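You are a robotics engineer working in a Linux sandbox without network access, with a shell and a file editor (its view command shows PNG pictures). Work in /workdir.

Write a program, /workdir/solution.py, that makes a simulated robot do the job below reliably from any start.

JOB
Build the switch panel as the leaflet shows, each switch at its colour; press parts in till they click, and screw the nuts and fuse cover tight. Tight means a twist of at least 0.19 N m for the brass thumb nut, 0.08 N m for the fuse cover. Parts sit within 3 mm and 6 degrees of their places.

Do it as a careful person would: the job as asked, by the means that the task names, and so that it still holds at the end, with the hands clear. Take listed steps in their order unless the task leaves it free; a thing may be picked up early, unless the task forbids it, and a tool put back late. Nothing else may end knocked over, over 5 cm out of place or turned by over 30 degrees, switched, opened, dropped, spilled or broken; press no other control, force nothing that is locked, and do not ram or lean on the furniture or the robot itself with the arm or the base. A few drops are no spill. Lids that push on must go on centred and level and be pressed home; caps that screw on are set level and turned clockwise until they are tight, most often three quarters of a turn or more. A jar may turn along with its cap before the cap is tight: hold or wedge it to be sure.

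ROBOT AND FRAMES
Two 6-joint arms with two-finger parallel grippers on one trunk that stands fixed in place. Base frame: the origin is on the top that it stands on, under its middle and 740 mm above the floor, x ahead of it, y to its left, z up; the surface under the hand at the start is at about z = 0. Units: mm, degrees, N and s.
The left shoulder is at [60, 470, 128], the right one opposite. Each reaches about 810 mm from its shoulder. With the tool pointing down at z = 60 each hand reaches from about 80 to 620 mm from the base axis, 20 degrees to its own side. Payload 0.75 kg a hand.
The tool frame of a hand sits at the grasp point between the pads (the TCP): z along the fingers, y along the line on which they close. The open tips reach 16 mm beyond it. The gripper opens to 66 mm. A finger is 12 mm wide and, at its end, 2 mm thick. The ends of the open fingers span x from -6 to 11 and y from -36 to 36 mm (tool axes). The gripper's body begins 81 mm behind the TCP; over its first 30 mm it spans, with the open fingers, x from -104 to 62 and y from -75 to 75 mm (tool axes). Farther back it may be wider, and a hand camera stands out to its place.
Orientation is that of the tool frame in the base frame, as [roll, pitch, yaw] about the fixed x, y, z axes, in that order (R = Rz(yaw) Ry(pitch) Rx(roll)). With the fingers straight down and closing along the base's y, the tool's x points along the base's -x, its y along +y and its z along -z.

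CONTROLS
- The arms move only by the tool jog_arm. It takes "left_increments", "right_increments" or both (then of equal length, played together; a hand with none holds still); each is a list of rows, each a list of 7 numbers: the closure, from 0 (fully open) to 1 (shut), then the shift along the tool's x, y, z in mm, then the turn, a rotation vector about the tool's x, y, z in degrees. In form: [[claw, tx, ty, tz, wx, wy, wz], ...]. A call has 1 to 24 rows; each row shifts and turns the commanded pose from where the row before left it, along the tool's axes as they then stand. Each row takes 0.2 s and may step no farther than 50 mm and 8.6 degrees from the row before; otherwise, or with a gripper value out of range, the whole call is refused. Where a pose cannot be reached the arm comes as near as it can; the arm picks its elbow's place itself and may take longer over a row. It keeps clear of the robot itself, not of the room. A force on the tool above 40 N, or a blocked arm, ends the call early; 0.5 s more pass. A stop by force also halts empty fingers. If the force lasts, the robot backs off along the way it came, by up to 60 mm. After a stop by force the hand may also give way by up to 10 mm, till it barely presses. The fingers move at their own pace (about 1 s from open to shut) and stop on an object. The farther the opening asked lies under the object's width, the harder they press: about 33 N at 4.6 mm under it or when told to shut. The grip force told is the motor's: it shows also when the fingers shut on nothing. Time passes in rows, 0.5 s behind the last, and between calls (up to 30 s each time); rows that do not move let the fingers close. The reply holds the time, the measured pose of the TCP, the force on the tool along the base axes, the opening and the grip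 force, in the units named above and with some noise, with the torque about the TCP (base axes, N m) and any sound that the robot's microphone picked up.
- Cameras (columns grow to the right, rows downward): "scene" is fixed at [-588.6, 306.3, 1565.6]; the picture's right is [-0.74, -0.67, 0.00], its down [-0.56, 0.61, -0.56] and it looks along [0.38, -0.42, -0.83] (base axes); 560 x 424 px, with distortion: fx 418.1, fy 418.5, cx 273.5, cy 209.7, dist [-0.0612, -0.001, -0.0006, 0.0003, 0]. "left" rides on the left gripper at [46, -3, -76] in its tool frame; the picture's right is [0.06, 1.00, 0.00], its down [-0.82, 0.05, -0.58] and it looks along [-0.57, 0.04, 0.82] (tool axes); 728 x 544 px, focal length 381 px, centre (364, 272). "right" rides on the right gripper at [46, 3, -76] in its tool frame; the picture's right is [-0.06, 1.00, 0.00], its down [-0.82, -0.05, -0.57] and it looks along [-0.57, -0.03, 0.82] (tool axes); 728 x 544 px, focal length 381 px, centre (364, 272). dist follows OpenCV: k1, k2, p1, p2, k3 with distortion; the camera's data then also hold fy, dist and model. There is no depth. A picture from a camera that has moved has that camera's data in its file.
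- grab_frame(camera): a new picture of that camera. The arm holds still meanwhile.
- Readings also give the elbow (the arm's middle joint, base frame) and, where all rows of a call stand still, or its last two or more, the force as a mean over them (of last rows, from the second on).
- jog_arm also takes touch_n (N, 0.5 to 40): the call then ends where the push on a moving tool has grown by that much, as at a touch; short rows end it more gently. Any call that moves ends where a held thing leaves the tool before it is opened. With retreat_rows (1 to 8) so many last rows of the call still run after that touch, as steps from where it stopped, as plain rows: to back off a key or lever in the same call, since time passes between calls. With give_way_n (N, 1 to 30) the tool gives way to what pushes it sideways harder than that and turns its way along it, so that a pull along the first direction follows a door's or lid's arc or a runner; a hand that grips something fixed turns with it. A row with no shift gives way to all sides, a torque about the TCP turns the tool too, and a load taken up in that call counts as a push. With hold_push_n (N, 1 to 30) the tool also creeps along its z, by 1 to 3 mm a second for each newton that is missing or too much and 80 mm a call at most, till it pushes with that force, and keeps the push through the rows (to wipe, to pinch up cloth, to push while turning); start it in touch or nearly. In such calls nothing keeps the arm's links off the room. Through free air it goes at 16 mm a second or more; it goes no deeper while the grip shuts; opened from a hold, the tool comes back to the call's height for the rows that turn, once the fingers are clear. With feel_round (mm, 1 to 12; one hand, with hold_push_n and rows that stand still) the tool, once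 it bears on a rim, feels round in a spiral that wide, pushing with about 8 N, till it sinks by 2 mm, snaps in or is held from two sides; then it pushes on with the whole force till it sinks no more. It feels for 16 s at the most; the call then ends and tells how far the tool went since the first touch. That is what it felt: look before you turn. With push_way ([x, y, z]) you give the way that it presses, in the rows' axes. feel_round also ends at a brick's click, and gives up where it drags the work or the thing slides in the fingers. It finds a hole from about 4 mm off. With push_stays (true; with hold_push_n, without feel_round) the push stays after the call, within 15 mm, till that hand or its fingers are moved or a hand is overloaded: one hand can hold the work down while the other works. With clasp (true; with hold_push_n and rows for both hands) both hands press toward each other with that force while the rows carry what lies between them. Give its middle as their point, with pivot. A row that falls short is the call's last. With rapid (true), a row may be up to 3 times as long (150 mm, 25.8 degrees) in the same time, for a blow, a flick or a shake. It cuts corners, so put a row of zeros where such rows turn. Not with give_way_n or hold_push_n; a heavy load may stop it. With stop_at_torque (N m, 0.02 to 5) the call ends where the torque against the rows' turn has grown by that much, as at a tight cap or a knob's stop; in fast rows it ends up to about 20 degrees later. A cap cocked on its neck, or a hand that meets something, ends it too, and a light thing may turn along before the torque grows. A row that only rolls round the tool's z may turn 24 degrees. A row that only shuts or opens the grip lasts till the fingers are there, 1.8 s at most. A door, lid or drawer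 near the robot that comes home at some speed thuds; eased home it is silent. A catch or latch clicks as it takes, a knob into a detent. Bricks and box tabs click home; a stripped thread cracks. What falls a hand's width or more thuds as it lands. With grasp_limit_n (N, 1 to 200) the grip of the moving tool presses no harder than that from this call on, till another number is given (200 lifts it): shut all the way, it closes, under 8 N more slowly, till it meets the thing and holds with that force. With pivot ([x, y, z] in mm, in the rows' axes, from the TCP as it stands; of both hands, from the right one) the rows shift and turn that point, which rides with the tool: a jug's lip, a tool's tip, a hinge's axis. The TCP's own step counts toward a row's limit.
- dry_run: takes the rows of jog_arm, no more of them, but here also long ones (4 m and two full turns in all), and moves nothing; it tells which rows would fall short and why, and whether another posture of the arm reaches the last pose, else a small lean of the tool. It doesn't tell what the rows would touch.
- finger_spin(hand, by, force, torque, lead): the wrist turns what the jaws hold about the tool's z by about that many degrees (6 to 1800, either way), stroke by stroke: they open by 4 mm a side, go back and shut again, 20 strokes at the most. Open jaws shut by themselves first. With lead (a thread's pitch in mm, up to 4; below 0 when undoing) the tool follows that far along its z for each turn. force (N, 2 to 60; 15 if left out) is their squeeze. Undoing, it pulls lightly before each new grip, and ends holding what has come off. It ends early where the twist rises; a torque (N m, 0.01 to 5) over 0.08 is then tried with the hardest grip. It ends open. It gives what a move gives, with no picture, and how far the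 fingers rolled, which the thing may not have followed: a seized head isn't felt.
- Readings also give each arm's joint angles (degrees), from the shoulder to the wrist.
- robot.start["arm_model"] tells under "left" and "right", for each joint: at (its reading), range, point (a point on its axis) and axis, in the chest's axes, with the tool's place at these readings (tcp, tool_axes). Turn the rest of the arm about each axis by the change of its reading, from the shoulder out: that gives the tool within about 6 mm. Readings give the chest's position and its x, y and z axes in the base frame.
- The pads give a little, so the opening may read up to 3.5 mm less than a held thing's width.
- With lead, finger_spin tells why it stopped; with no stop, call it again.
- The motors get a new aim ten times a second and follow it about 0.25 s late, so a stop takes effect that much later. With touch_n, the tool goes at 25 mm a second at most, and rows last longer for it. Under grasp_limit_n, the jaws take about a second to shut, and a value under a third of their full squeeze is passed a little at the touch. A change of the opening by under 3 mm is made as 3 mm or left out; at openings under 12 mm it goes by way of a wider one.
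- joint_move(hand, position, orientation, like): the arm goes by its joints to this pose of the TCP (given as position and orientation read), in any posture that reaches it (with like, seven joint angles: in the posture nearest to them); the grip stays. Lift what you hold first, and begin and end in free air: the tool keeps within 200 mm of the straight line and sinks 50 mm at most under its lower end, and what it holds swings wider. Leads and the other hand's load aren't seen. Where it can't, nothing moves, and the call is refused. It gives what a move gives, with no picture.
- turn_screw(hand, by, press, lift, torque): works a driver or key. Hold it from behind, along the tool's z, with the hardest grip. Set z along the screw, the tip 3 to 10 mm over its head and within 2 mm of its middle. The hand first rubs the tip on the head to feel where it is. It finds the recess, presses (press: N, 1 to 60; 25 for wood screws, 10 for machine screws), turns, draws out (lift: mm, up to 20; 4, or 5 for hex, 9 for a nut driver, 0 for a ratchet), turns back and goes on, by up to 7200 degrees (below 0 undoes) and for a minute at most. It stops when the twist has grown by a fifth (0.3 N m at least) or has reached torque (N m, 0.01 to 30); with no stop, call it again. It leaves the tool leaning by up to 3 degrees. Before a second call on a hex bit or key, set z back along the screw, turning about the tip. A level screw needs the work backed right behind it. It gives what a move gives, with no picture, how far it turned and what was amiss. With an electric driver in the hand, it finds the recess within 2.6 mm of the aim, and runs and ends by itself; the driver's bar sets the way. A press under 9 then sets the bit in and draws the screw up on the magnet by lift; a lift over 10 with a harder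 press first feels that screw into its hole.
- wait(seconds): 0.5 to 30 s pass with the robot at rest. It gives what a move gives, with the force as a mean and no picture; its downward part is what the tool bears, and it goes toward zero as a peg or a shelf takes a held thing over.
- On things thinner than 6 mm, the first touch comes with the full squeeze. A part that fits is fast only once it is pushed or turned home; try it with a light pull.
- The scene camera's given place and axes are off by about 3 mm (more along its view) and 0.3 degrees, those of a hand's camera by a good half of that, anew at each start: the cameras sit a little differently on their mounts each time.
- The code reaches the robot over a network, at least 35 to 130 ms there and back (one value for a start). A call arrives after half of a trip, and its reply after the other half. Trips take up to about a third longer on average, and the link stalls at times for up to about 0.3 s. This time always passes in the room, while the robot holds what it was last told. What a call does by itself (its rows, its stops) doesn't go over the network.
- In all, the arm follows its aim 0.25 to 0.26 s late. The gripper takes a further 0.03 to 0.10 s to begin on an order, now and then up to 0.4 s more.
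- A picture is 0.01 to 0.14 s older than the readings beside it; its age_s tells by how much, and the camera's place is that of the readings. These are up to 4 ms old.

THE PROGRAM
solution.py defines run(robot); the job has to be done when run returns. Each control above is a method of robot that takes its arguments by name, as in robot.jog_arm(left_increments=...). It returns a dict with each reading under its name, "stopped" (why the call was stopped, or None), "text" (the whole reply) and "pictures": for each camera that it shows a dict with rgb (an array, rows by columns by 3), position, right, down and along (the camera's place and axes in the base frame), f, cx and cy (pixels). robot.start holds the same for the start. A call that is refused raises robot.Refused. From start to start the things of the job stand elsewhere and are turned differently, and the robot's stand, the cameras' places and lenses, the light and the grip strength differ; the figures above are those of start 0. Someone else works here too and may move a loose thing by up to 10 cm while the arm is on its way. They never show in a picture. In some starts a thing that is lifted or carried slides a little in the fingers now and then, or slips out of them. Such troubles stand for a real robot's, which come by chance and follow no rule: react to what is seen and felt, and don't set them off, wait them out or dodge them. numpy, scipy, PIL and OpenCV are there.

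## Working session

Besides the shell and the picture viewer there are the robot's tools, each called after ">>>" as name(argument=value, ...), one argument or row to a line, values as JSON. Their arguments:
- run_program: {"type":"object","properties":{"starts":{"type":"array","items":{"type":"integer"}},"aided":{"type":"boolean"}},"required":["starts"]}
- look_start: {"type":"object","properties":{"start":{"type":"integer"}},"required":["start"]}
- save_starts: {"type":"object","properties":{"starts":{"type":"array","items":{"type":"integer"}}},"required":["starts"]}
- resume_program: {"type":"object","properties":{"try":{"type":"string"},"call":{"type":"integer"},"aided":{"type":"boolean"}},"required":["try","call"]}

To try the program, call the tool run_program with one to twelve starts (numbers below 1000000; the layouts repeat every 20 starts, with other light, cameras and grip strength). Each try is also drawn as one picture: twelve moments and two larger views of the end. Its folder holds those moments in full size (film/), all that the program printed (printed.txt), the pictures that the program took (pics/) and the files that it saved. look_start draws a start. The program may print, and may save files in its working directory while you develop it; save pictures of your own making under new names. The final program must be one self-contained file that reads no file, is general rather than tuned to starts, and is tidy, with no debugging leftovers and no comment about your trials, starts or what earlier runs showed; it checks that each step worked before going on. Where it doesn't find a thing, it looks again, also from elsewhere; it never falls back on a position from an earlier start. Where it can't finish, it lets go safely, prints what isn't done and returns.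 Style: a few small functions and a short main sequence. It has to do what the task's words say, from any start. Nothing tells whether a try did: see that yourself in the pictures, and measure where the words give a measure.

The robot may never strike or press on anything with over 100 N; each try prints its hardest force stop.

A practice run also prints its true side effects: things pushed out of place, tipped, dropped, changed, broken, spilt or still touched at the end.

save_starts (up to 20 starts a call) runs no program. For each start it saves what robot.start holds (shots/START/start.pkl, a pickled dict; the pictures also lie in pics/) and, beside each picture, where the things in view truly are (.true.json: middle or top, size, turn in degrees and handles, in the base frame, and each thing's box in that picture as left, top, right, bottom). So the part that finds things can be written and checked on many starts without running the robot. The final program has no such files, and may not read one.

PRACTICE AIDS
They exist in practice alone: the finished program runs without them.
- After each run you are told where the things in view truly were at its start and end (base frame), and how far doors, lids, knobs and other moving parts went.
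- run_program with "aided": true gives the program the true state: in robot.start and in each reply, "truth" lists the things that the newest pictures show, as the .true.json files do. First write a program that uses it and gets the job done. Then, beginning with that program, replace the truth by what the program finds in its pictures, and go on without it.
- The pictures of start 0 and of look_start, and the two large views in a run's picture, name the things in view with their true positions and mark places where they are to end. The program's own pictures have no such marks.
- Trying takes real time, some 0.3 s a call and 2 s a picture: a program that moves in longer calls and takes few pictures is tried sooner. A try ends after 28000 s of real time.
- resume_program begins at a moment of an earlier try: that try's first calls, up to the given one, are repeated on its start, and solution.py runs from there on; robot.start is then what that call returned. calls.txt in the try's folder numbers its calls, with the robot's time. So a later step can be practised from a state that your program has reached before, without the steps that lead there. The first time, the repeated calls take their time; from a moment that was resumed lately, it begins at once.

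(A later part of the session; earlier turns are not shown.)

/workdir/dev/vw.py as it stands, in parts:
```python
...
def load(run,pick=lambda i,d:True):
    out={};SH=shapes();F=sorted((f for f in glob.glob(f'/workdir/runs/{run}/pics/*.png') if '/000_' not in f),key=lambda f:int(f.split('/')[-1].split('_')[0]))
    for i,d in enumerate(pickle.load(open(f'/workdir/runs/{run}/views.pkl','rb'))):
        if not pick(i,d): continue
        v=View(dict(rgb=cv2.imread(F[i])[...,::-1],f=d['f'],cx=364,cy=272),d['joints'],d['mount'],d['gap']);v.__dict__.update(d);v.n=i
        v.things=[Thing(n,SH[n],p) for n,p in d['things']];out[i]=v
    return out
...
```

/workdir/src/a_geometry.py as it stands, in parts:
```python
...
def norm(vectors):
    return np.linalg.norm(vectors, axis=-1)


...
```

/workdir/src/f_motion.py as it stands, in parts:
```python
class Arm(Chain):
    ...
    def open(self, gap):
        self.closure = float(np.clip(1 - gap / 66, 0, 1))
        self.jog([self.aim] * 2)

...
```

>>> run_program(
  starts=[124,125,126,127,128,129,130,131,132,133,134,135],
)

```text
start 124: the program ran to its end; ended at 2204 s after 1283 calls; force stops 0; side effects: none; picture: runs/024_start124/film.png
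truly, at the start (base frame, mm): led driver middle [485.0, 76.0, 22.0], turned -86.0 degrees; plywood fascia middle [420.0, 10.0, 37.0], turned -90.0 degrees; fuse middle [260.0, -258.0, 35.0], turned -90.0 degrees; terminal block middle [196.0, -345.0, 14.0], turned -89.0 degrees; brass thumb nut middle [490.0, -308.0, 22.0], turned 58.0 degrees; brass thumb nut middle [382.0, -185.0, 22.0], turned 35.0 degrees; red snap-in switch middle [310.0, 225.0, 31.0], turned -90.0 degrees; green snap-in switch middle [310.0, 325.0, 31.0], turned -90.0 degrees; blue snap-in switch middle [310.0, 275.0, 31.0], turned -90.0 degrees; round outlet middle [260.0, -205.0, 33.0], turned -90.0 degrees; dimmer knob middle [238.0, -45.0, 23.0], turned -76.0 degrees; fuse cover middle [196.0, -227.0, 10.0], turned 53.0 degrees; panel housing middle [305.0, 10.0, 42.0], turned -90.0 degrees; switch panel board middle [370.0, 10.0, 19.0], turned -90.0 degrees; switch panel leaflet middle [673.0, -53.0, 133.0], turned -91.0 degrees
truly, at the end (base frame, mm): dimmer unit middle [306.0, 6.0, 47.0], turned -90.0 degrees; plywood fascia middle [305.0, 10.0, 53.0], turned -90.0 degrees; brass thumb nut middle [305.0, -120.0, 65.0], turned 26.0 degrees; brass thumb nut middle [306.0, 142.0, 65.0], turned -61.0 degrees; red snap-in switch middle [305.0, 106.0, 51.0], turned -131.0 degrees; green snap-in switch middle [305.0, 74.0, 51.0], turned -120.0 degrees; blue snap-in switch middle [305.0, 42.0, 51.0], turned -147.0 degrees; round outlet middle [305.0, -32.0, 53.0], turned -74.0 degrees; dimmer knob middle [306.0, 6.0, 68.0], turned -2.0 degrees; fuse cover middle [305.0, -76.0, 69.0], turned 120.0 degrees
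left nut: twist 0.29 N m
right nut: the right arm stopped: stopped in row 13 (right hand): the held thing left the tool; the commanded pose is now the measured one
right nut: twist 0.29 N m
fuse cover: twist 0.16 N m
The panel is built.

start 125: the program ran to its end; ended at 2002 s after 1132 calls; force stops 0; side effects: none; picture: runs/024_start125/film.png
truly, at the start (base frame, mm): led driver middle [221.0, 97.0, 22.0], turned -173.0 degrees; dimmer unit middle [373.0, 342.0, 41.0], turned -168.0 degrees; plywood fascia middle [420.0, 10.0, 37.0], turned -90.0 degrees; fuse middle [260.0, -258.0, 35.0], turned -90.0 degrees; terminal block middle [232.0, -340.0, 21.0], turned -77.0 degrees; brass thumb nut middle [481.0, -74.0, 22.0], turned 80.0 degrees; brass thumb nut middle [282.0, -159.0, 22.0], turned 174.0 degrees; red snap-in switch middle [310.0, 225.0, 31.0], turned -90.0 degrees; green snap-in switch middle [310.0, 325.0, 31.0], turned -90.0 degrees; blue snap-in switch middle [310.0, 275.0, 31.0], turned -90.0 degrees; round outlet middle [260.0, -205.0, 33.0], turned -90.0 degrees; dimmer knob middle [321.0, -245.0, 23.0], turned 23.0 degrees; fuse cover middle [464.0, -251.0, 25.0], turned -79.0 degrees; panel housing middle [305.0, 10.0, 42.0], turned -90.0 degrees; switch panel board middle [370.0, 10.0, 19.0], turned -90.0 degrees; switch panel leaflet middle [656.0, -63.0, 133.0], turned -87.0 degrees
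truly, at the end (base frame, mm): dimmer unit middle [305.0, 5.0, 47.0], turned -90.0 degrees; plywood fascia middle [305.0, 9.0, 53.0], turned -90.0 degrees; terminal block middle [304.0, -55.0, 27.0], turned -90.0 degrees; brass thumb nut middle [305.0, 140.0, 65.0], turned 79.0 degrees; brass thumb nut middle [304.0, -122.0, 65.0], turned 145.0 degrees; red snap-in switch middle [305.0, 105.0, 51.0], turned -121.0 degrees; green snap-in switch middle [305.0, 73.0, 51.0], turned -134.0 degrees; blue snap-in switch middle [305.0, 41.0, 51.0], turned -135.0 degrees; round outlet middle [305.0, -33.0, 53.0], turned -75.0 degrees; dimmer knob middle [305.0, 5.0, 68.0], turned 55.0 degrees; fuse cover middle [305.0, -77.0, 69.0], turned -41.0 degrees
left nut: twist 0.28 N m
right nut: twist 0.29 N m
fuse cover: twist 0.20 N m
The panel is built.

start 126: the program ran to its end; ended at 2133 s after 1192 calls; force stops 0; side effects: none; picture: runs/024_start126/film.png
truly, at the start (base frame, mm): led driver middle [486.0, 275.0, 22.0], turned 161.0 degrees; dimmer unit middle [295.0, 342.0, 31.0], turned -180.0 degrees; plywood fascia middle [420.0, -40.0, 37.0], turned -90.0 degrees; fuse middle [260.0, -308.0, 35.0], turned -90.0 degrees; terminal block middle [366.0, -382.0, 21.0], turned 1.0 degrees; brass thumb nut middle [281.0, -409.0, 10.0], turned 121.0 degrees; red snap-in switch middle [310.0, 175.0, 31.0], turned -90.0 degrees; green snap-in switch middle [310.0, 275.0, 31.0], turned -90.0 degrees; blue snap-in switch middle [310.0, 225.0, 31.0], turned -90.0 degrees; round outlet middle [260.0, -255.0, 33.0], turned -90.0 degrees; dimmer knob middle [498.0, -230.0, 23.0], turned 97.0 degrees; panel housing middle [305.0, -40.0, 42.0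], turned -90.0 degrees; switch panel board middle [370.0, -40.0, 19.0], turned -90.0 degrees; switch panel leaflet middle [661.0, -104.0, 133.0], turned -92.0 degrees
truly, at the end (base frame, mm): dimmer unit middle [304.0, -44.0, 47.0], turned 90.0 degrees; plywood fascia middle [304.0, -39.0, 53.0], turned -90.0 degrees; terminal block middle [304.0, -104.0, 27.0], turned -90.0 degrees; brass thumb nut middle [305.0, 91.0, 65.0], turned -29.0 degrees; red snap-in switch middle [304.0, 57.0, 51.0], turned -124.0 degrees; green snap-in switch middle [304.0, 25.0, 51.0], turned -121.0 degrees; blue snap-in switch middle [304.0, -7.0, 51.0], turned -136.0 degrees; dimmer knob middle [304.0, -44.0, 68.0], turned 97.0 degrees
left nut: twist 0.26 N m
right nut: twist 0.25 N m
fuse cover: twist 0.16 N m
The panel is built.

start 127: the program ran to its end; ended at 1920 s after 1150 calls; force stops 0; side effects: none; picture: runs/024_start127/film.png
truly, at the start (base frame, mm): led driver middle [471.0, 217.0, 22.0], turned -45.0 degrees; dimmer unit middle [374.0, 310.0, 41.0], turned -88.0 degrees; plywood fascia middle [420.0, -40.0, 37.0], turned -90.0 degrees; terminal block middle [347.0, -360.0, 21.0], turned 84.0 degrees; brass thumb nut middle [513.0, -161.0, 22.0], turned 2.0 degrees; brass thumb nut middle [491.0, -233.0, 22.0], turned 39.0 degrees; red snap-in switch middle [310.0, 175.0, 31.0], turned -90.0 degrees; green snap-in switch middle [310.0, 275.0, 31.0], turned -90.0 degrees; blue snap-in switch middle [310.0, 225.0, 31.0], turned -90.0 degrees; round outlet middle [260.0, -255.0, 33.0], turned -90.0 degrees; dimmer knob middle [475.0, -60.0, 23.0], turned 9.0 degrees; fuse cover middle [240.0, -378.0, 25.0], turned -34.0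 degrees; panel housing middle [305.0, -40.0, 42.0], turned -90.0 degrees; switch panel board middle [370.0, -40.0, 19.0], turned -90.0 degrees; switch panel leaflet middle [658.0, -69.0, 133.0], turned -91.0 degrees
truly, at the end (base frame, mm): plywood fascia middle [305.0, -40.0, 53.0], turned -90.0 degrees; brass thumb nut middle [305.0, 91.0, 65.0], turned -107.0 degrees; brass thumb nut middle [304.0, -171.0, 65.0], turned 4.0 degrees; red snap-in switch middle [305.0, 56.0, 51.0], turned -121.0 degrees; green snap-in switch middle [305.0, 24.0, 51.0], turned -135.0 degrees; blue snap-in switch middle [305.0, -8.0, 51.0], turned -135.0 degrees; round outlet middle [305.0, -82.0, 53.0], turned -60.0 degrees; dimmer knob middle [305.0, -44.0, 68.0], turned 22.0 degrees; fuse cover middle [304.0, -126.0, 69.0], turned -5.0 degrees
left nut: twist 0.27 N m
right nut: twist 0.26 N m
fuse cover: twist 0.16 N m
The panel is built.

start 128: the program ran to its end; ended at 2061 s after 1142 calls; force stops 0; side effects: none; picture: runs/024_start128/film.png
truly, at the start (base frame, mm): led driver middle [331.0, 337.0, 22.0], turned -80.0 degrees; dimmer unit middle [395.0, 238.0, 41.0], turned -127.0 degrees; plywood fascia middle [320.0, 10.0, 37.0], turned -90.0 degrees; terminal block middle [106.0, -332.0, 19.0], turned -64.0 degrees; brass thumb nut middle [396.0, 58.0, 22.0], turned -15.0 degrees; brass thumb nut middle [116.0, -3.0, 22.0], turned -30.0 degrees; red snap-in switch middle [210.0, 225.0, 31.0], turned -90.0 degrees; green snap-in switch middle [210.0, 325.0, 31.0], turned -90.0 degrees; blue snap-in switch middle [210.0, 275.0, 31.0], turned -90.0 degrees; round outlet middle [160.0, -205.0, 33.0], turned -90.0 degrees;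 dimmer knob middle [358.0, -257.0, 23.0], turned 38.0 degrees; fuse cover middle [368.0, -170.0, 25.0], turned -148.0 degrees; switch panel board middle [270.0, 10.0, 19.0], turned -90.0 degrees; panel housing middle [205.0, 10.0, 42.0], turned -90.0 degrees; switch panel leaflet middle [557.0, 44.0, 133.0], turned -91.0 degrees
truly, at the end (base frame, mm): dimmer unit middle [206.0, 6.0, 47.0], turned -90.0 degrees; plywood fascia middle [205.0, 9.0, 53.0], turned -90.0 degrees; terminal block middle [205.0, -54.0, 27.0], turned -90.0 degrees; brass thumb nut middle [206.0, 141.0, 65.0], turned -4.0 degrees; red snap-in switch middle [205.0, 105.0, 51.0], turned -123.0 degrees; green snap-in switch middle [205.0, 73.0, 51.0], turned -136.0 degrees; blue snap-in switch middle [205.0, 41.0, 51.0], turned -118.0 degrees; dimmer knob middle [206.0, 6.0, 68.0], turned 86.0 degrees; fuse cover middle [204.0, -77.0, 69.0], turned -119.0 degrees
left nut: it has moved
left nut: twist 0.28 N m
right nut: twist 0.26 N m
fuse cover: twist 0.15 N m
The panel is built.

start 129: the program ran to its end; ended at 1994 s after 1163 calls; force stops 0; side effects: none; picture: runs/024_start129/film.png
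truly, at the start (base frame, mm): led driver middle [138.0, 318.0, 22.0], turned -60.0 degrees; dimmer unit middle [406.0, 181.0, 41.0], turned 150.0 degrees; plywood fascia middle [320.0, 10.0, 37.0], turned -90.0 degrees; terminal block middle [133.0, 43.0, 21.0], turned 113.0 degrees; brass thumb nut middle [333.0, -319.0, 22.0], turned -72.0 degrees; red snap-in switch middle [210.0, 225.0, 31.0], turned -90.0 degrees; green snap-in switch middle [210.0, 325.0, 31.0], turned -90.0 degrees; blue snap-in switch middle [210.0, 275.0, 31.0], turned -90.0 degrees; fuse cover middle [144.0, -293.0, 25.0], turned 115.0 degrees; switch panel board middle [270.0, 10.0, 19.0], turned -90.0 degrees; switch panel leaflet middle [551.0, 38.0, 133.0], turned -92.0 degrees; panel housing middle [205.0, 10.0, 42.0], turned -90.0 degrees
truly, at the end (base frame, mm): dimmer unit middle [204.0, 6.0, 47.0], turned 90.0 degrees; plywood fascia middle [205.0, 10.0, 53.0], turned -90.0 degrees; brass thumb nut middle [204.0, -121.0, 65.0], turned -59.0 degrees; brass thumb nut middle [205.0, 141.0, 65.0], turned 22.0 degrees; green snap-in switch middle [205.0, 74.0, 51.0], turned -133.0 degrees; round outlet middle [204.0, -32.0, 53.0], turned -60.0 degrees; dimmer knob middle [204.0, 6.0, 68.0], turned -67.0 degrees; fuse cover middle [204.0, -76.0, 69.0], turned 129.0 degrees
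left nut: twist 0.25 N m
right nut: twist 0.26 N m
fuse cover: twist 0.14 N m
The panel is built.

start 130: the program ran to its end; ended at 2081 s after 1210 calls; force stops 0; side effects: none; picture: runs/024_start130/film.png
truly, at the start (base frame, mm): led driver middle [478.0, 265.0, 22.0], turned -164.0 degrees; dimmer unit middle [391.0, 235.0, 41.0], turned 97.0 degrees; plywood fascia middle [420.0, -40.0, 37.0], turned -90.0 degrees; fuse middle [260.0, -308.0, 35.0], turned -90.0 degrees; terminal block middle [205.0, -152.0, 18.0], turned 120.0 degrees; brass thumb nut middle [506.0, -54.0, 22.0], turned 44.0 degrees; red snap-in switch middle [310.0, 175.0, 31.0], turned -90.0 degrees; green snap-in switch middle [310.0, 275.0, 31.0], turned -90.0 degrees; blue snap-in switch middle [310.0, 225.0, 31.0], turned -90.0 degrees; round outlet middle [260.0, -255.0, 33.0], turned -90.0 degrees; dimmer knob middle [326.0, -343.0, 23.0], turned 22.0 degrees; fuse cover middle [302.0, -251.0, 25.0], turned -93.0 degrees; panel housing middle [305.0, -40.0, 42.0], turned -90.0 degrees; switch panel board middle [370.0, -40.0, 19.0], turned -90.0 degrees; switch panel leaflet middle [668.0, 8.0, 133.0], turned -87.0 degrees
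truly, at the end (base frame, mm): dimmer unit middle [305.0, -44.0, 47.0], turned 90.0 degrees; plywood fascia middle [305.0, -39.0, 53.0], turned -90.0 degrees; terminal block middle [305.0, -104.0, 27.0], turned -90.0 degrees; brass thumb nut middle [306.0, 91.0, 65.0], turned 127.0 degrees; red snap-in switch middle [305.0, 57.0, 51.0], turned -123.0 degrees; green snap-in switch middle [305.0, 25.0, 51.0], turned -136.0 degrees; blue snap-in switch middle [305.0, -7.0, 51.0], turned -135.0 degrees; dimmer knob middle [305.0, -44.0, 68.0], turned 66.0 degrees
LED driver: it has moved
left nut: twist 0.25 N m
right nut: twist 0.26 N m
fuse cover: twist 0.17 N m
The panel is built.

start 131: the program ran to its end; ended at 2134 s after 1160 calls; force stops 0; side effects: none; picture: runs/024_start131/film.png
truly, at the start (base frame, mm): led driver middle [105.0, 259.0, 20.0], turned -131.0 degrees; dimmer unit middle [370.0, 369.0, 41.0], turned 91.0 degrees; plywood fascia middle [320.0, 10.0, 37.0], turned -90.0 degrees; terminal block middle [91.0, -238.0, 6.0], turned -170.0 degrees; brass thumb nut middle [404.0, -148.0, 22.0], turned -49.0 degrees; brass thumb nut middle [374.0, -311.0, 22.0], turned -13.0 degrees; dimmer knob middle [344.0, -218.0, 23.0], turned -19.0 degrees; switch panel board middle [270.0, 10.0, 19.0], turned -90.0 degrees; panel housing middle [205.0, 10.0, 42.0], turned -90.0 degrees; switch panel leaflet middle [560.0, -10.0, 133.0], turned -87.0 degrees
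truly, at the end (base frame, mm): dimmer unit middle [204.0, 5.0, 47.0], turned 90.0 degrees; plywood fascia middle [205.0, 9.0, 53.0], turned -90.0 degrees; terminal block middle [205.0, -55.0, 27.0], turned -90.0 degrees; brass thumb nut middle [206.0, 140.0, 65.0], turned -59.0 degrees; red snap-in switch middle [205.0, 105.0, 51.0], turned -123.0 degrees; green snap-in switch middle [205.0, 73.0, 51.0], turned -135.0 degrees; blue snap-in switch middle [205.0, 41.0, 51.0], turned -136.0 degrees
left nut: twist 0.26 N m
right nut: twist 0.27 N m
fuse cover: twist 0.16 N m
The panel is built.

start 132: the program ran to its end; ended at 2040 s after 1124 calls; force stops 0; side effects: none; picture: runs/024_start132/film.png
truly, at the start (base frame, mm): led driver middle [242.0, 109.0, 22.0], turned 96.0 degrees; dimmer unit middle [382.0, 140.0, 41.0], turned -166.0 degrees; plywood fascia middle [420.0, -40.0, 37.0], turned -90.0 degrees; terminal block middle [490.0, -34.0, 21.0], turned 137.0 degrees; brass thumb nut middle [218.0, -280.0, 22.0], turned 166.0 degrees; brass thumb nut middle [215.0, -120.0, 22.0], turned 95.0 degrees; red snap-in switch middle [310.0, 175.0, 31.0], turned -90.0 degrees; green snap-in switch middle [310.0, 275.0, 31.0], turned -90.0 degrees; blue snap-in switch middle [310.0, 225.0, 31.0], turned -90.0 degrees; round outlet middle [260.0, -255.0, 33.0], turned -90.0 degrees; dimmer knob middle [363.0, -413.0, 13.0], turned -23.0 degrees; fuse cover middle [294.0, -398.0, 25.0], turned 8.0 degrees; panel housing middle [305.0, -40.0, 42.0], turned -90.0 degrees; switch panel board middle [370.0, -40.0, 19.0], turned -90.0 degrees; switch panel leaflet middle [664.0, -90.0, 133.0], turned -94.0 degrees
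truly, at the end (base frame, mm): dimmer unit middle [305.0, -44.0, 47.0], turned -90.0 degrees; plywood fascia middle [305.0, -40.0, 53.0], turned -90.0 degrees; terminal block middle [305.0, -104.0, 27.0], turned 90.0 degrees; brass thumb nut middle [304.0, -171.0, 65.0], turned -168.0 degrees; brass thumb nut middle [305.0, 91.0, 65.0], turned 92.0 degrees; red snap-in switch middle [305.0, 56.0, 51.0], turned -122.0 degrees; green snap-in switch middle [305.0, 24.0, 51.0], turned -123.0 degrees; blue snap-in switch middle [305.0, -8.0, 51.0], turned -130.0 degrees; round outlet middle [305.0, -82.0, 53.0], turned -53.0 degrees; dimmer knob middle [305.0, -44.0, 68.0], turned 124.0 degrees; fuse cover middle [305.0, -126.0, 69.0], turned 52.0 degrees
left nut: twist 0.25 N m
right nut: twist 0.26 N m
fuse cover: twist 0.17 N m
The panel is built.

start 133: the program ran to its end; ended at 1933 s after 1126 calls; force stops 0; side effects: none; picture: runs/024_start133/film.png
truly, at the start (base frame, mm): led driver middle [204.0, 219.0, 20.0], turned 135.0 degrees; dimmer unit middle [430.0, 419.0, 41.0], turned -59.0 degrees; plywood fascia middle [420.0, 60.0, 37.0], turned -90.0 degrees; fuse middle [260.0, -208.0, 35.0], turned -90.0 degrees; terminal block middle [498.0, -157.0, 21.0], turned -52.0 degrees; brass thumb nut middle [212.0, 5.0, 22.0], turned -120.0 degrees; brass thumb nut middle [340.0, -313.0, 7.0], turned -148.0 degrees; red snap-in switch middle [310.0, 275.0, 31.0], turned -90.0 degrees; green snap-in switch middle [310.0, 375.0, 31.0], turned -90.0 degrees; blue snap-in switch middle [310.0, 325.0, 31.0], turned -90.0 degrees; round outlet middle [260.0, -155.0, 33.0], turned -90.0 degrees; dimmer knob middle [238.0, -248.0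, 23.0], turned -151.0 degrees; fuse cover middle [444.0, -299.0, 25.0], turned -80.0 degrees; panel housing middle [305.0, 60.0, 42.0], turned -90.0 degrees; switch panel board middle [370.0, 60.0, 19.0], turned -90.0 degrees; switch panel leaflet middle [675.0, 101.0, 133.0], turned -88.0 degrees
truly, at the end (base frame, mm): dimmer unit middle [306.0, 56.0, 47.0], turned -90.0 degrees; plywood fascia middle [305.0, 61.0, 53.0], turned -90.0 degrees; brass thumb nut middle [306.0, 191.0, 65.0], turned -62.0 degrees; brass thumb nut middle [304.0, -71.0, 65.0], turned 165.0 degrees; red snap-in switch middle [305.0, 157.0, 51.0], turned -134.0 degrees; green snap-in switch middle [305.0, 125.0, 51.0], turned -136.0 degrees; blue snap-in switch middle [305.0, 93.0, 51.0], turned -148.0 degrees; round outlet middle [305.0, 19.0, 53.0], turned -74.0 degrees; dimmer knob middle [306.0, 56.0, 68.0], turned -121.0 degrees; fuse cover middle [305.0, -25.0, 69.0], turned -35.0 degrees
left nut: twist 0.30 N m
right nut: twist 0.25 N m
fuse cover: twist 0.14 N m
The panel is built.

start 134: the program ran to its end; ended at 2063 s after 1243 calls; force stops 0; side effects: none; picture: runs/024_start134/film.png
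truly, at the start (base frame, mm): led driver middle [444.0, 333.0, 22.0], turned 151.0 degrees; dimmer unit middle [269.0, 393.0, 33.0], turned 157.0 degrees; plywood fascia middle [420.0, 10.0, 37.0], turned -90.0 degrees; terminal block middle [198.0, -89.0, 12.0], turned -4.0 degrees; brass thumb nut middle [303.0, -240.0, 22.0], turned -4.0 degrees; brass thumb nut middle [401.0, -297.0, 22.0], turned -135.0 degrees; red snap-in switch middle [310.0, 225.0, 31.0], turned -90.0 degrees; green snap-in switch middle [310.0, 325.0, 31.0], turned -90.0 degrees; blue snap-in switch middle [310.0, 275.0, 31.0], turned -90.0 degrees; round outlet middle [260.0, -205.0, 33.0], turned -90.0 degrees; dimmer knob middle [386.0, -234.0, 23.0], turned 14.0 degrees; fuse cover middle [213.0, -234.0, 25.0], turned -109.0 degrees; panel housing middle [305.0, 10.0, 42.0], turned -90.0 degrees; switch panel board middle [370.0, 10.0, 19.0], turned -90.0 degrees; switch panel leaflet middle [661.0, 18.0, 133.0], turned -88.0 degrees
truly, at the end (base frame, mm): dimmer unit middle [305.0, 5.0, 47.0], turned 90.0 degrees; plywood fascia middle [305.0, 9.0, 53.0], turned -90.0 degrees; terminal block middle [304.0, -55.0, 27.0], turned 90.0 degrees; brass thumb nut middle [305.0, 140.0, 65.0], turned 109.0 degrees; brass thumb nut middle [304.0, -122.0, 65.0], turned -119.0 degrees; red snap-in switch middle [305.0, 105.0, 51.0], turned -135.0 degrees; green snap-in switch middle [305.0, 73.0, 51.0], turned -123.0 degrees; blue snap-in switch middle [305.0, 41.0, 51.0], turned -137.0 degrees; dimmer knob middle [305.0, 5.0, 68.0], turned 58.0 degrees; fuse cover middle [304.0, -77.0, 69.0], turned -74.0 degrees
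left nut: the hand does not get at it
left nut: twist 0.31 N m
right nut: twist 0.26 N m
fuse cover: twist 0.15 N m
The panel is built.

start 135: the program ran to its end; ended at 2056 s after 1136 calls; force stops 0; side effects: none; picture: runs/024_start135/film.png
truly, at the start (base frame, mm): led driver middle [352.0, 281.0, 22.0], turned -95.0 degrees; dimmer unit middle [143.0, 246.0, 41.0], turned -160.0 degrees; plywood fascia middle [320.0, 10.0, 37.0], turned -90.0 degrees; terminal block middle [389.0, 30.0, 21.0], turned -81.0 degrees; brass thumb nut middle [413.0, -213.0, 22.0], turned 3.0 degrees; brass thumb nut middle [405.0, -275.0, 22.0], turned 3.0 degrees; red snap-in switch middle [210.0, 225.0, 31.0], turned -90.0 degrees; green snap-in switch middle [210.0, 325.0, 31.0], turned -90.0 degrees; blue snap-in switch middle [210.0, 275.0, 31.0], turned -90.0 degrees; fuse cover middle [357.0, -211.0, 25.0], turned 161.0 degrees; switch panel board middle [270.0, 10.0, 19.0], turned -90.0 degrees; panel housing middle [205.0, 10.0, 42.0], turned -90.0 degrees; switch panel leaflet middle [566.0, -47.0, 133.0], turned -91.0 degrees
truly, at the end (base frame, mm): plywood fascia middle [205.0, 11.0, 53.0], turned -90.0 degrees; fuse middle [205.0, -75.0, 58.0], turned -71.0 degrees; brass thumb nut middle [206.0, 141.0, 65.0], turned -1.0 degrees; brass thumb nut middle [204.0, -121.0, 65.0], turned -27.0 degrees; red snap-in switch middle [206.0, 107.0, 51.0], turned -121.0 degrees; green snap-in switch middle [205.0, 75.0, 51.0], turned -135.0 degrees; blue snap-in switch middle [205.0, 43.0, 51.0], turned -135.0 degrees; round outlet middle [205.0, -31.0, 53.0], turned -76.0 degrees; dimmer knob middle [205.0, 6.0, 68.0], turned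 26.0 degrees; fuse cover middle [205.0, -75.0, 69.0], turned -161.0 degrees
left nut: twist 0.25 N m
right nut: twist 0.25 N m
fuse cover: twist 0.17 N m
The panel is built.
```

```bash
cd /workdir; cmp solution.py runs/024_start124/solution.py && echo same; ls runs/024_start131/film; ls runs/024_start131/pics | tail -8; python - <<'E'
import glob,cv2,numpy as np
for name,ss in(('a',range(124,130)),('b',range(130,136))):
    T=[]
    for s in ss:
        fs=sorted(glob.glob(f'/workdir/runs/024_start{s}/pics/*.png')+glob.glob(f'/workdir/runs/024_start{s}/pics/*.jpg'),key=lambda f:int(f.split('/')[-1].split('_')[0]))
        print(s,len(fs),fs[-2:])
        for f in fs[-2:]:
            im=cv2.resize(cv2.imread(f),(546,408),interpolation=cv2.INTER_AREA);cv2.putText(im,str(s),(5,25),0,0.8,(0,0,255),2);T.append(im)
    cv2.imwrite(f'/workdir/pics/end024{name}.png',np.vstack([np.hstack(T[i:i+4]) for i in(0,4,8)]))
E
```

```text
same
00_0s.png
01_60s.png
02_107s.png
03_211s.png
04_339s.png
05_533s.png
06_737s.png
07_1015s.png
08_1249s.png
09_1549s.png
10_1825s.png
11_2134s.png
971_right.json
971_right.png
990_right.json
990_right.png
994_right.json
994_right.png
997_right.json
997_right.png
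124 186 ['/workdir/runs/024_start124/pics/1343_right.png', '/workdir/runs/024_start124/pics/1346_right.png']
125 161 ['/workdir/runs/024_start125/pics/1192_right.png', '/workdir/runs/024_start125/pics/1194_right.png']
126 170 ['/workdir/runs/024_start126/pics/1254_right.png', '/workdir/runs/024_start126/pics/1256_right.png']
127 161 ['/workdir/runs/024_start127/pics/1210_right.png', '/workdir/runs/024_start127/pics/1213_right.png']
128 174 ['/workdir/runs/024_start128/pics/1199_right.png', '/workdir/runs/024_start128/pics/1202_right.png']
129 166 ['/workdir/runs/024_start129/pics/1220_right.png', '/workdir/runs/024_start129/pics/1223_right.png']
130 169 ['/workdir/runs/024_start130/pics/1269_right.png', '/workdir/runs/024_start130/pics/1272_right.png']
131 179 ['/workdir/runs/024_start131/pics/1217_right.png', '/workdir/runs/024_start131/pics/1220_right.png']
132 168 ['/workdir/runs/024_start132/pics/1184_right.png', '/workdir/runs/024_start132/pics/1187_right.png']
133 157 ['/workdir/runs/024_start133/pics/1183_right.png', '/workdir/runs/024_start133/pics/1186_right.png']
134 171 ['/workdir/runs/024_start134/pics/1300_right.png', '/workdir/runs/024_start134/pics/1303_right.png']
135 180 ['/workdir/runs/024_start135/pics/1193_right.png', '/workdir/runs/024_start135/pics/1196_right.png']
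```

View /workdir/runs/024_start131/film.png

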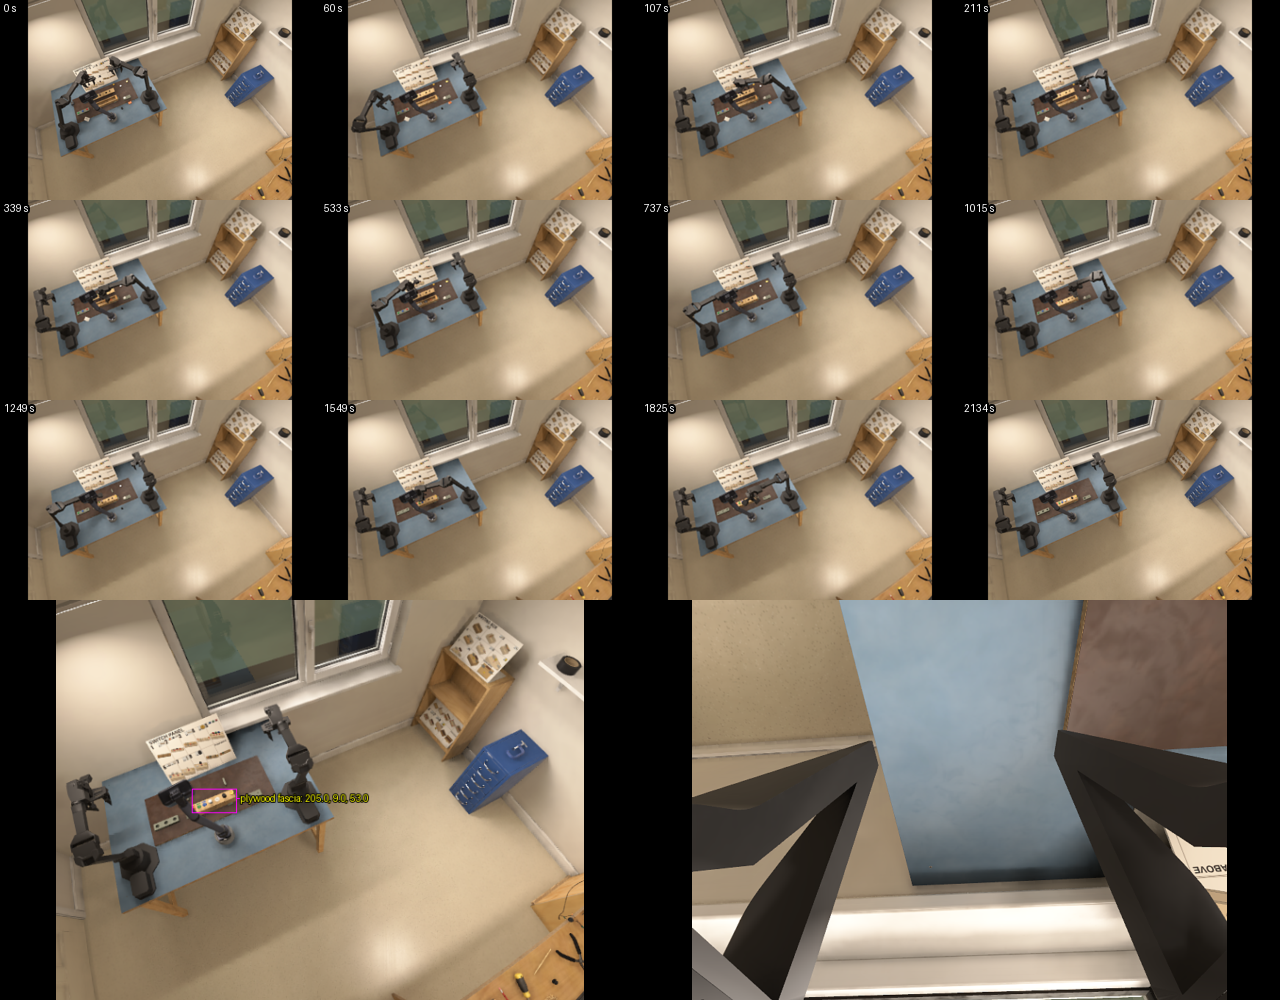

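View /workdir/pics/end024a.png

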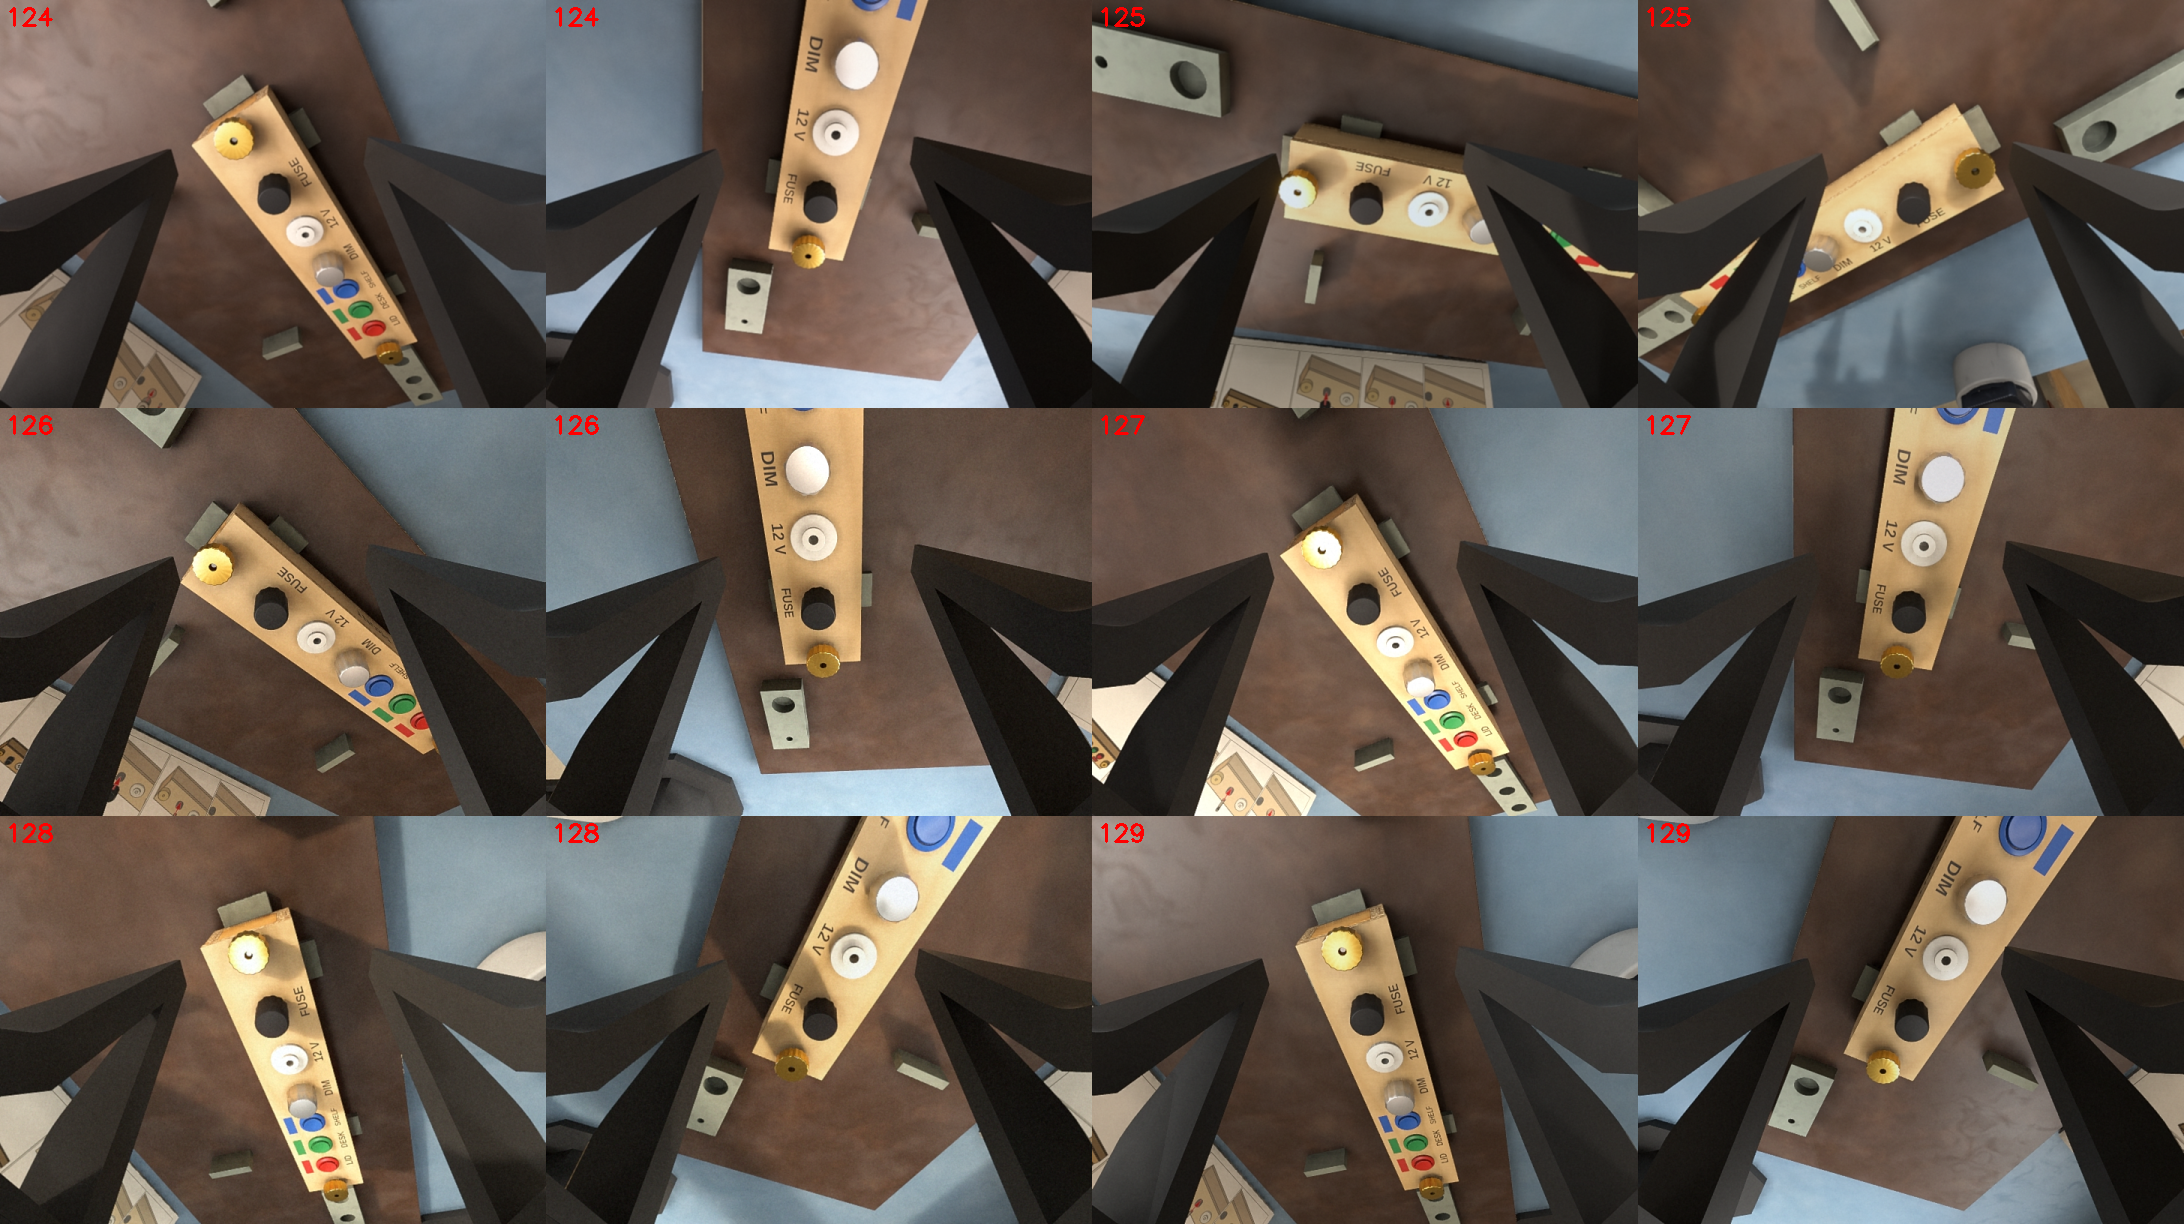

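View /workdir/pics/end024b.png

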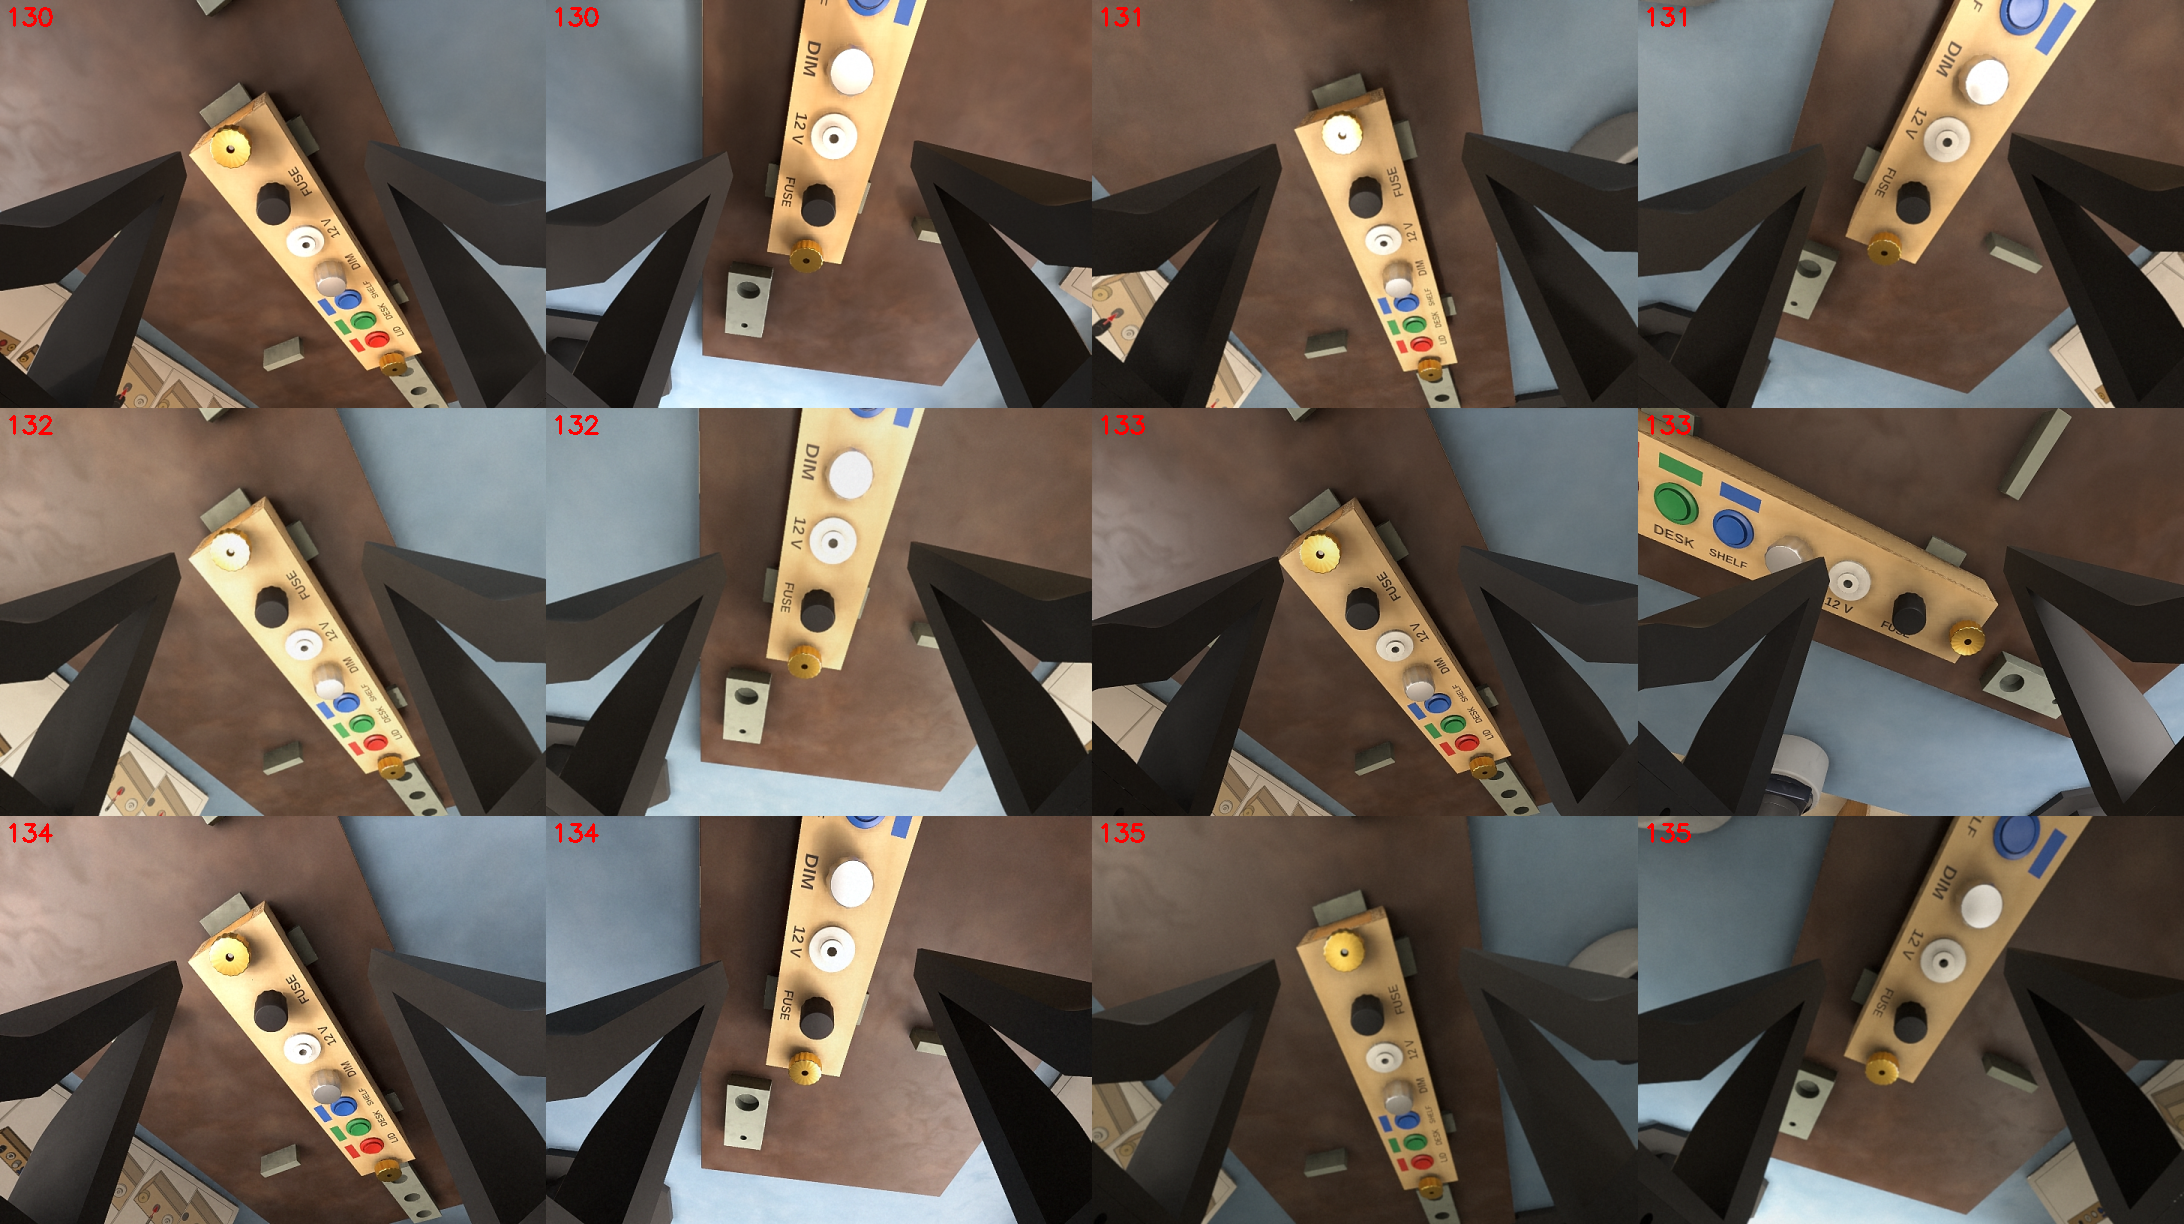

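```bash
cd /workdir && head -5 runs/024_start124/calls.txt | cut -c1-250; grep -n -i "stop\|heard\|left the" runs/024_start124/calls.txt | cut -c1-200 | head -40; cat runs/024_start124/pics/1343_right.json | head -c 600
```

```text
1 5.5 s jog_arm
2 10.8 s jog_arm
3 16.2 s jog_arm
4 17.8 s jog_arm
5 23.4 s jog_arm
{"position": [254.6, -152.2, 236.6], "right": [-0.8501, 0.5258, -0.0305], "down": [0.4395, 0.7402, 0.5088], "along": [0.2901, 0.4191, -0.8603], "f": 381.4, "cx": 364.0, "cy": 272.0, "age_s": 0.041}
```

```bash
cd /workdir && python - <<'E'
import glob,cv2,json,numpy as np
board={124:(370,10),125:(370,10),126:(370,-40),127:(370,-40),128:(270,10),129:(270,10),130:(370,-40),131:(270,10),132:(370,-40),133:(370,60),134:(370,10),135:(270,10)}
A=[];F=[]
for s,b in board.items():
    fs=sorted(glob.glob(f'runs/024_start{s}/pics/*.png'),key=lambda f:int(f.split('/')[-1].split('_')[0]))
    J=[json.load(open(f[:-3]+'json')) for f in fs]
    def aims(j,p):
        d=np.r_[b,0]+p-j['position'];n=np.linalg.norm(d);return np.degrees(np.arccos(d@j['along']/n))<9 and 160<n<300
    drv=[i for i,j in enumerate(J) if i>35 and aims(j,(-65,70,28))]
    i=next(i for i in drv if aims(J[i+1],(50,0,43)))
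    im=cv2.resize(cv2.imread(fs[i]),(437,326),interpolation=cv2.INTER_AREA);cv2.putText(im,str(s),(5,25),0,0.8,(0,0,255),2)
    im2=cv2.resize(cv2.imread(fs[i+1]),(437,326),interpolation=cv2.INTER_AREA)
    A+= [im,im2]
    im=cv2.imread(fs[-7])[100:400,214:514].copy();cv2.putText(im,str(s),(5,25),0,0.8,(0,0,255),2);F.append(im)
cv2.imwrite('pics/in024.png',np.vstack([np.hstack(A[i:i+4]) for i in range(0,24,4)]))
cv2.imwrite('pics/fuse024.png',np.vstack([np.hstack(F[i:i+4]) for i in(0,4,8)]))
E
```

```text
(no output)
```

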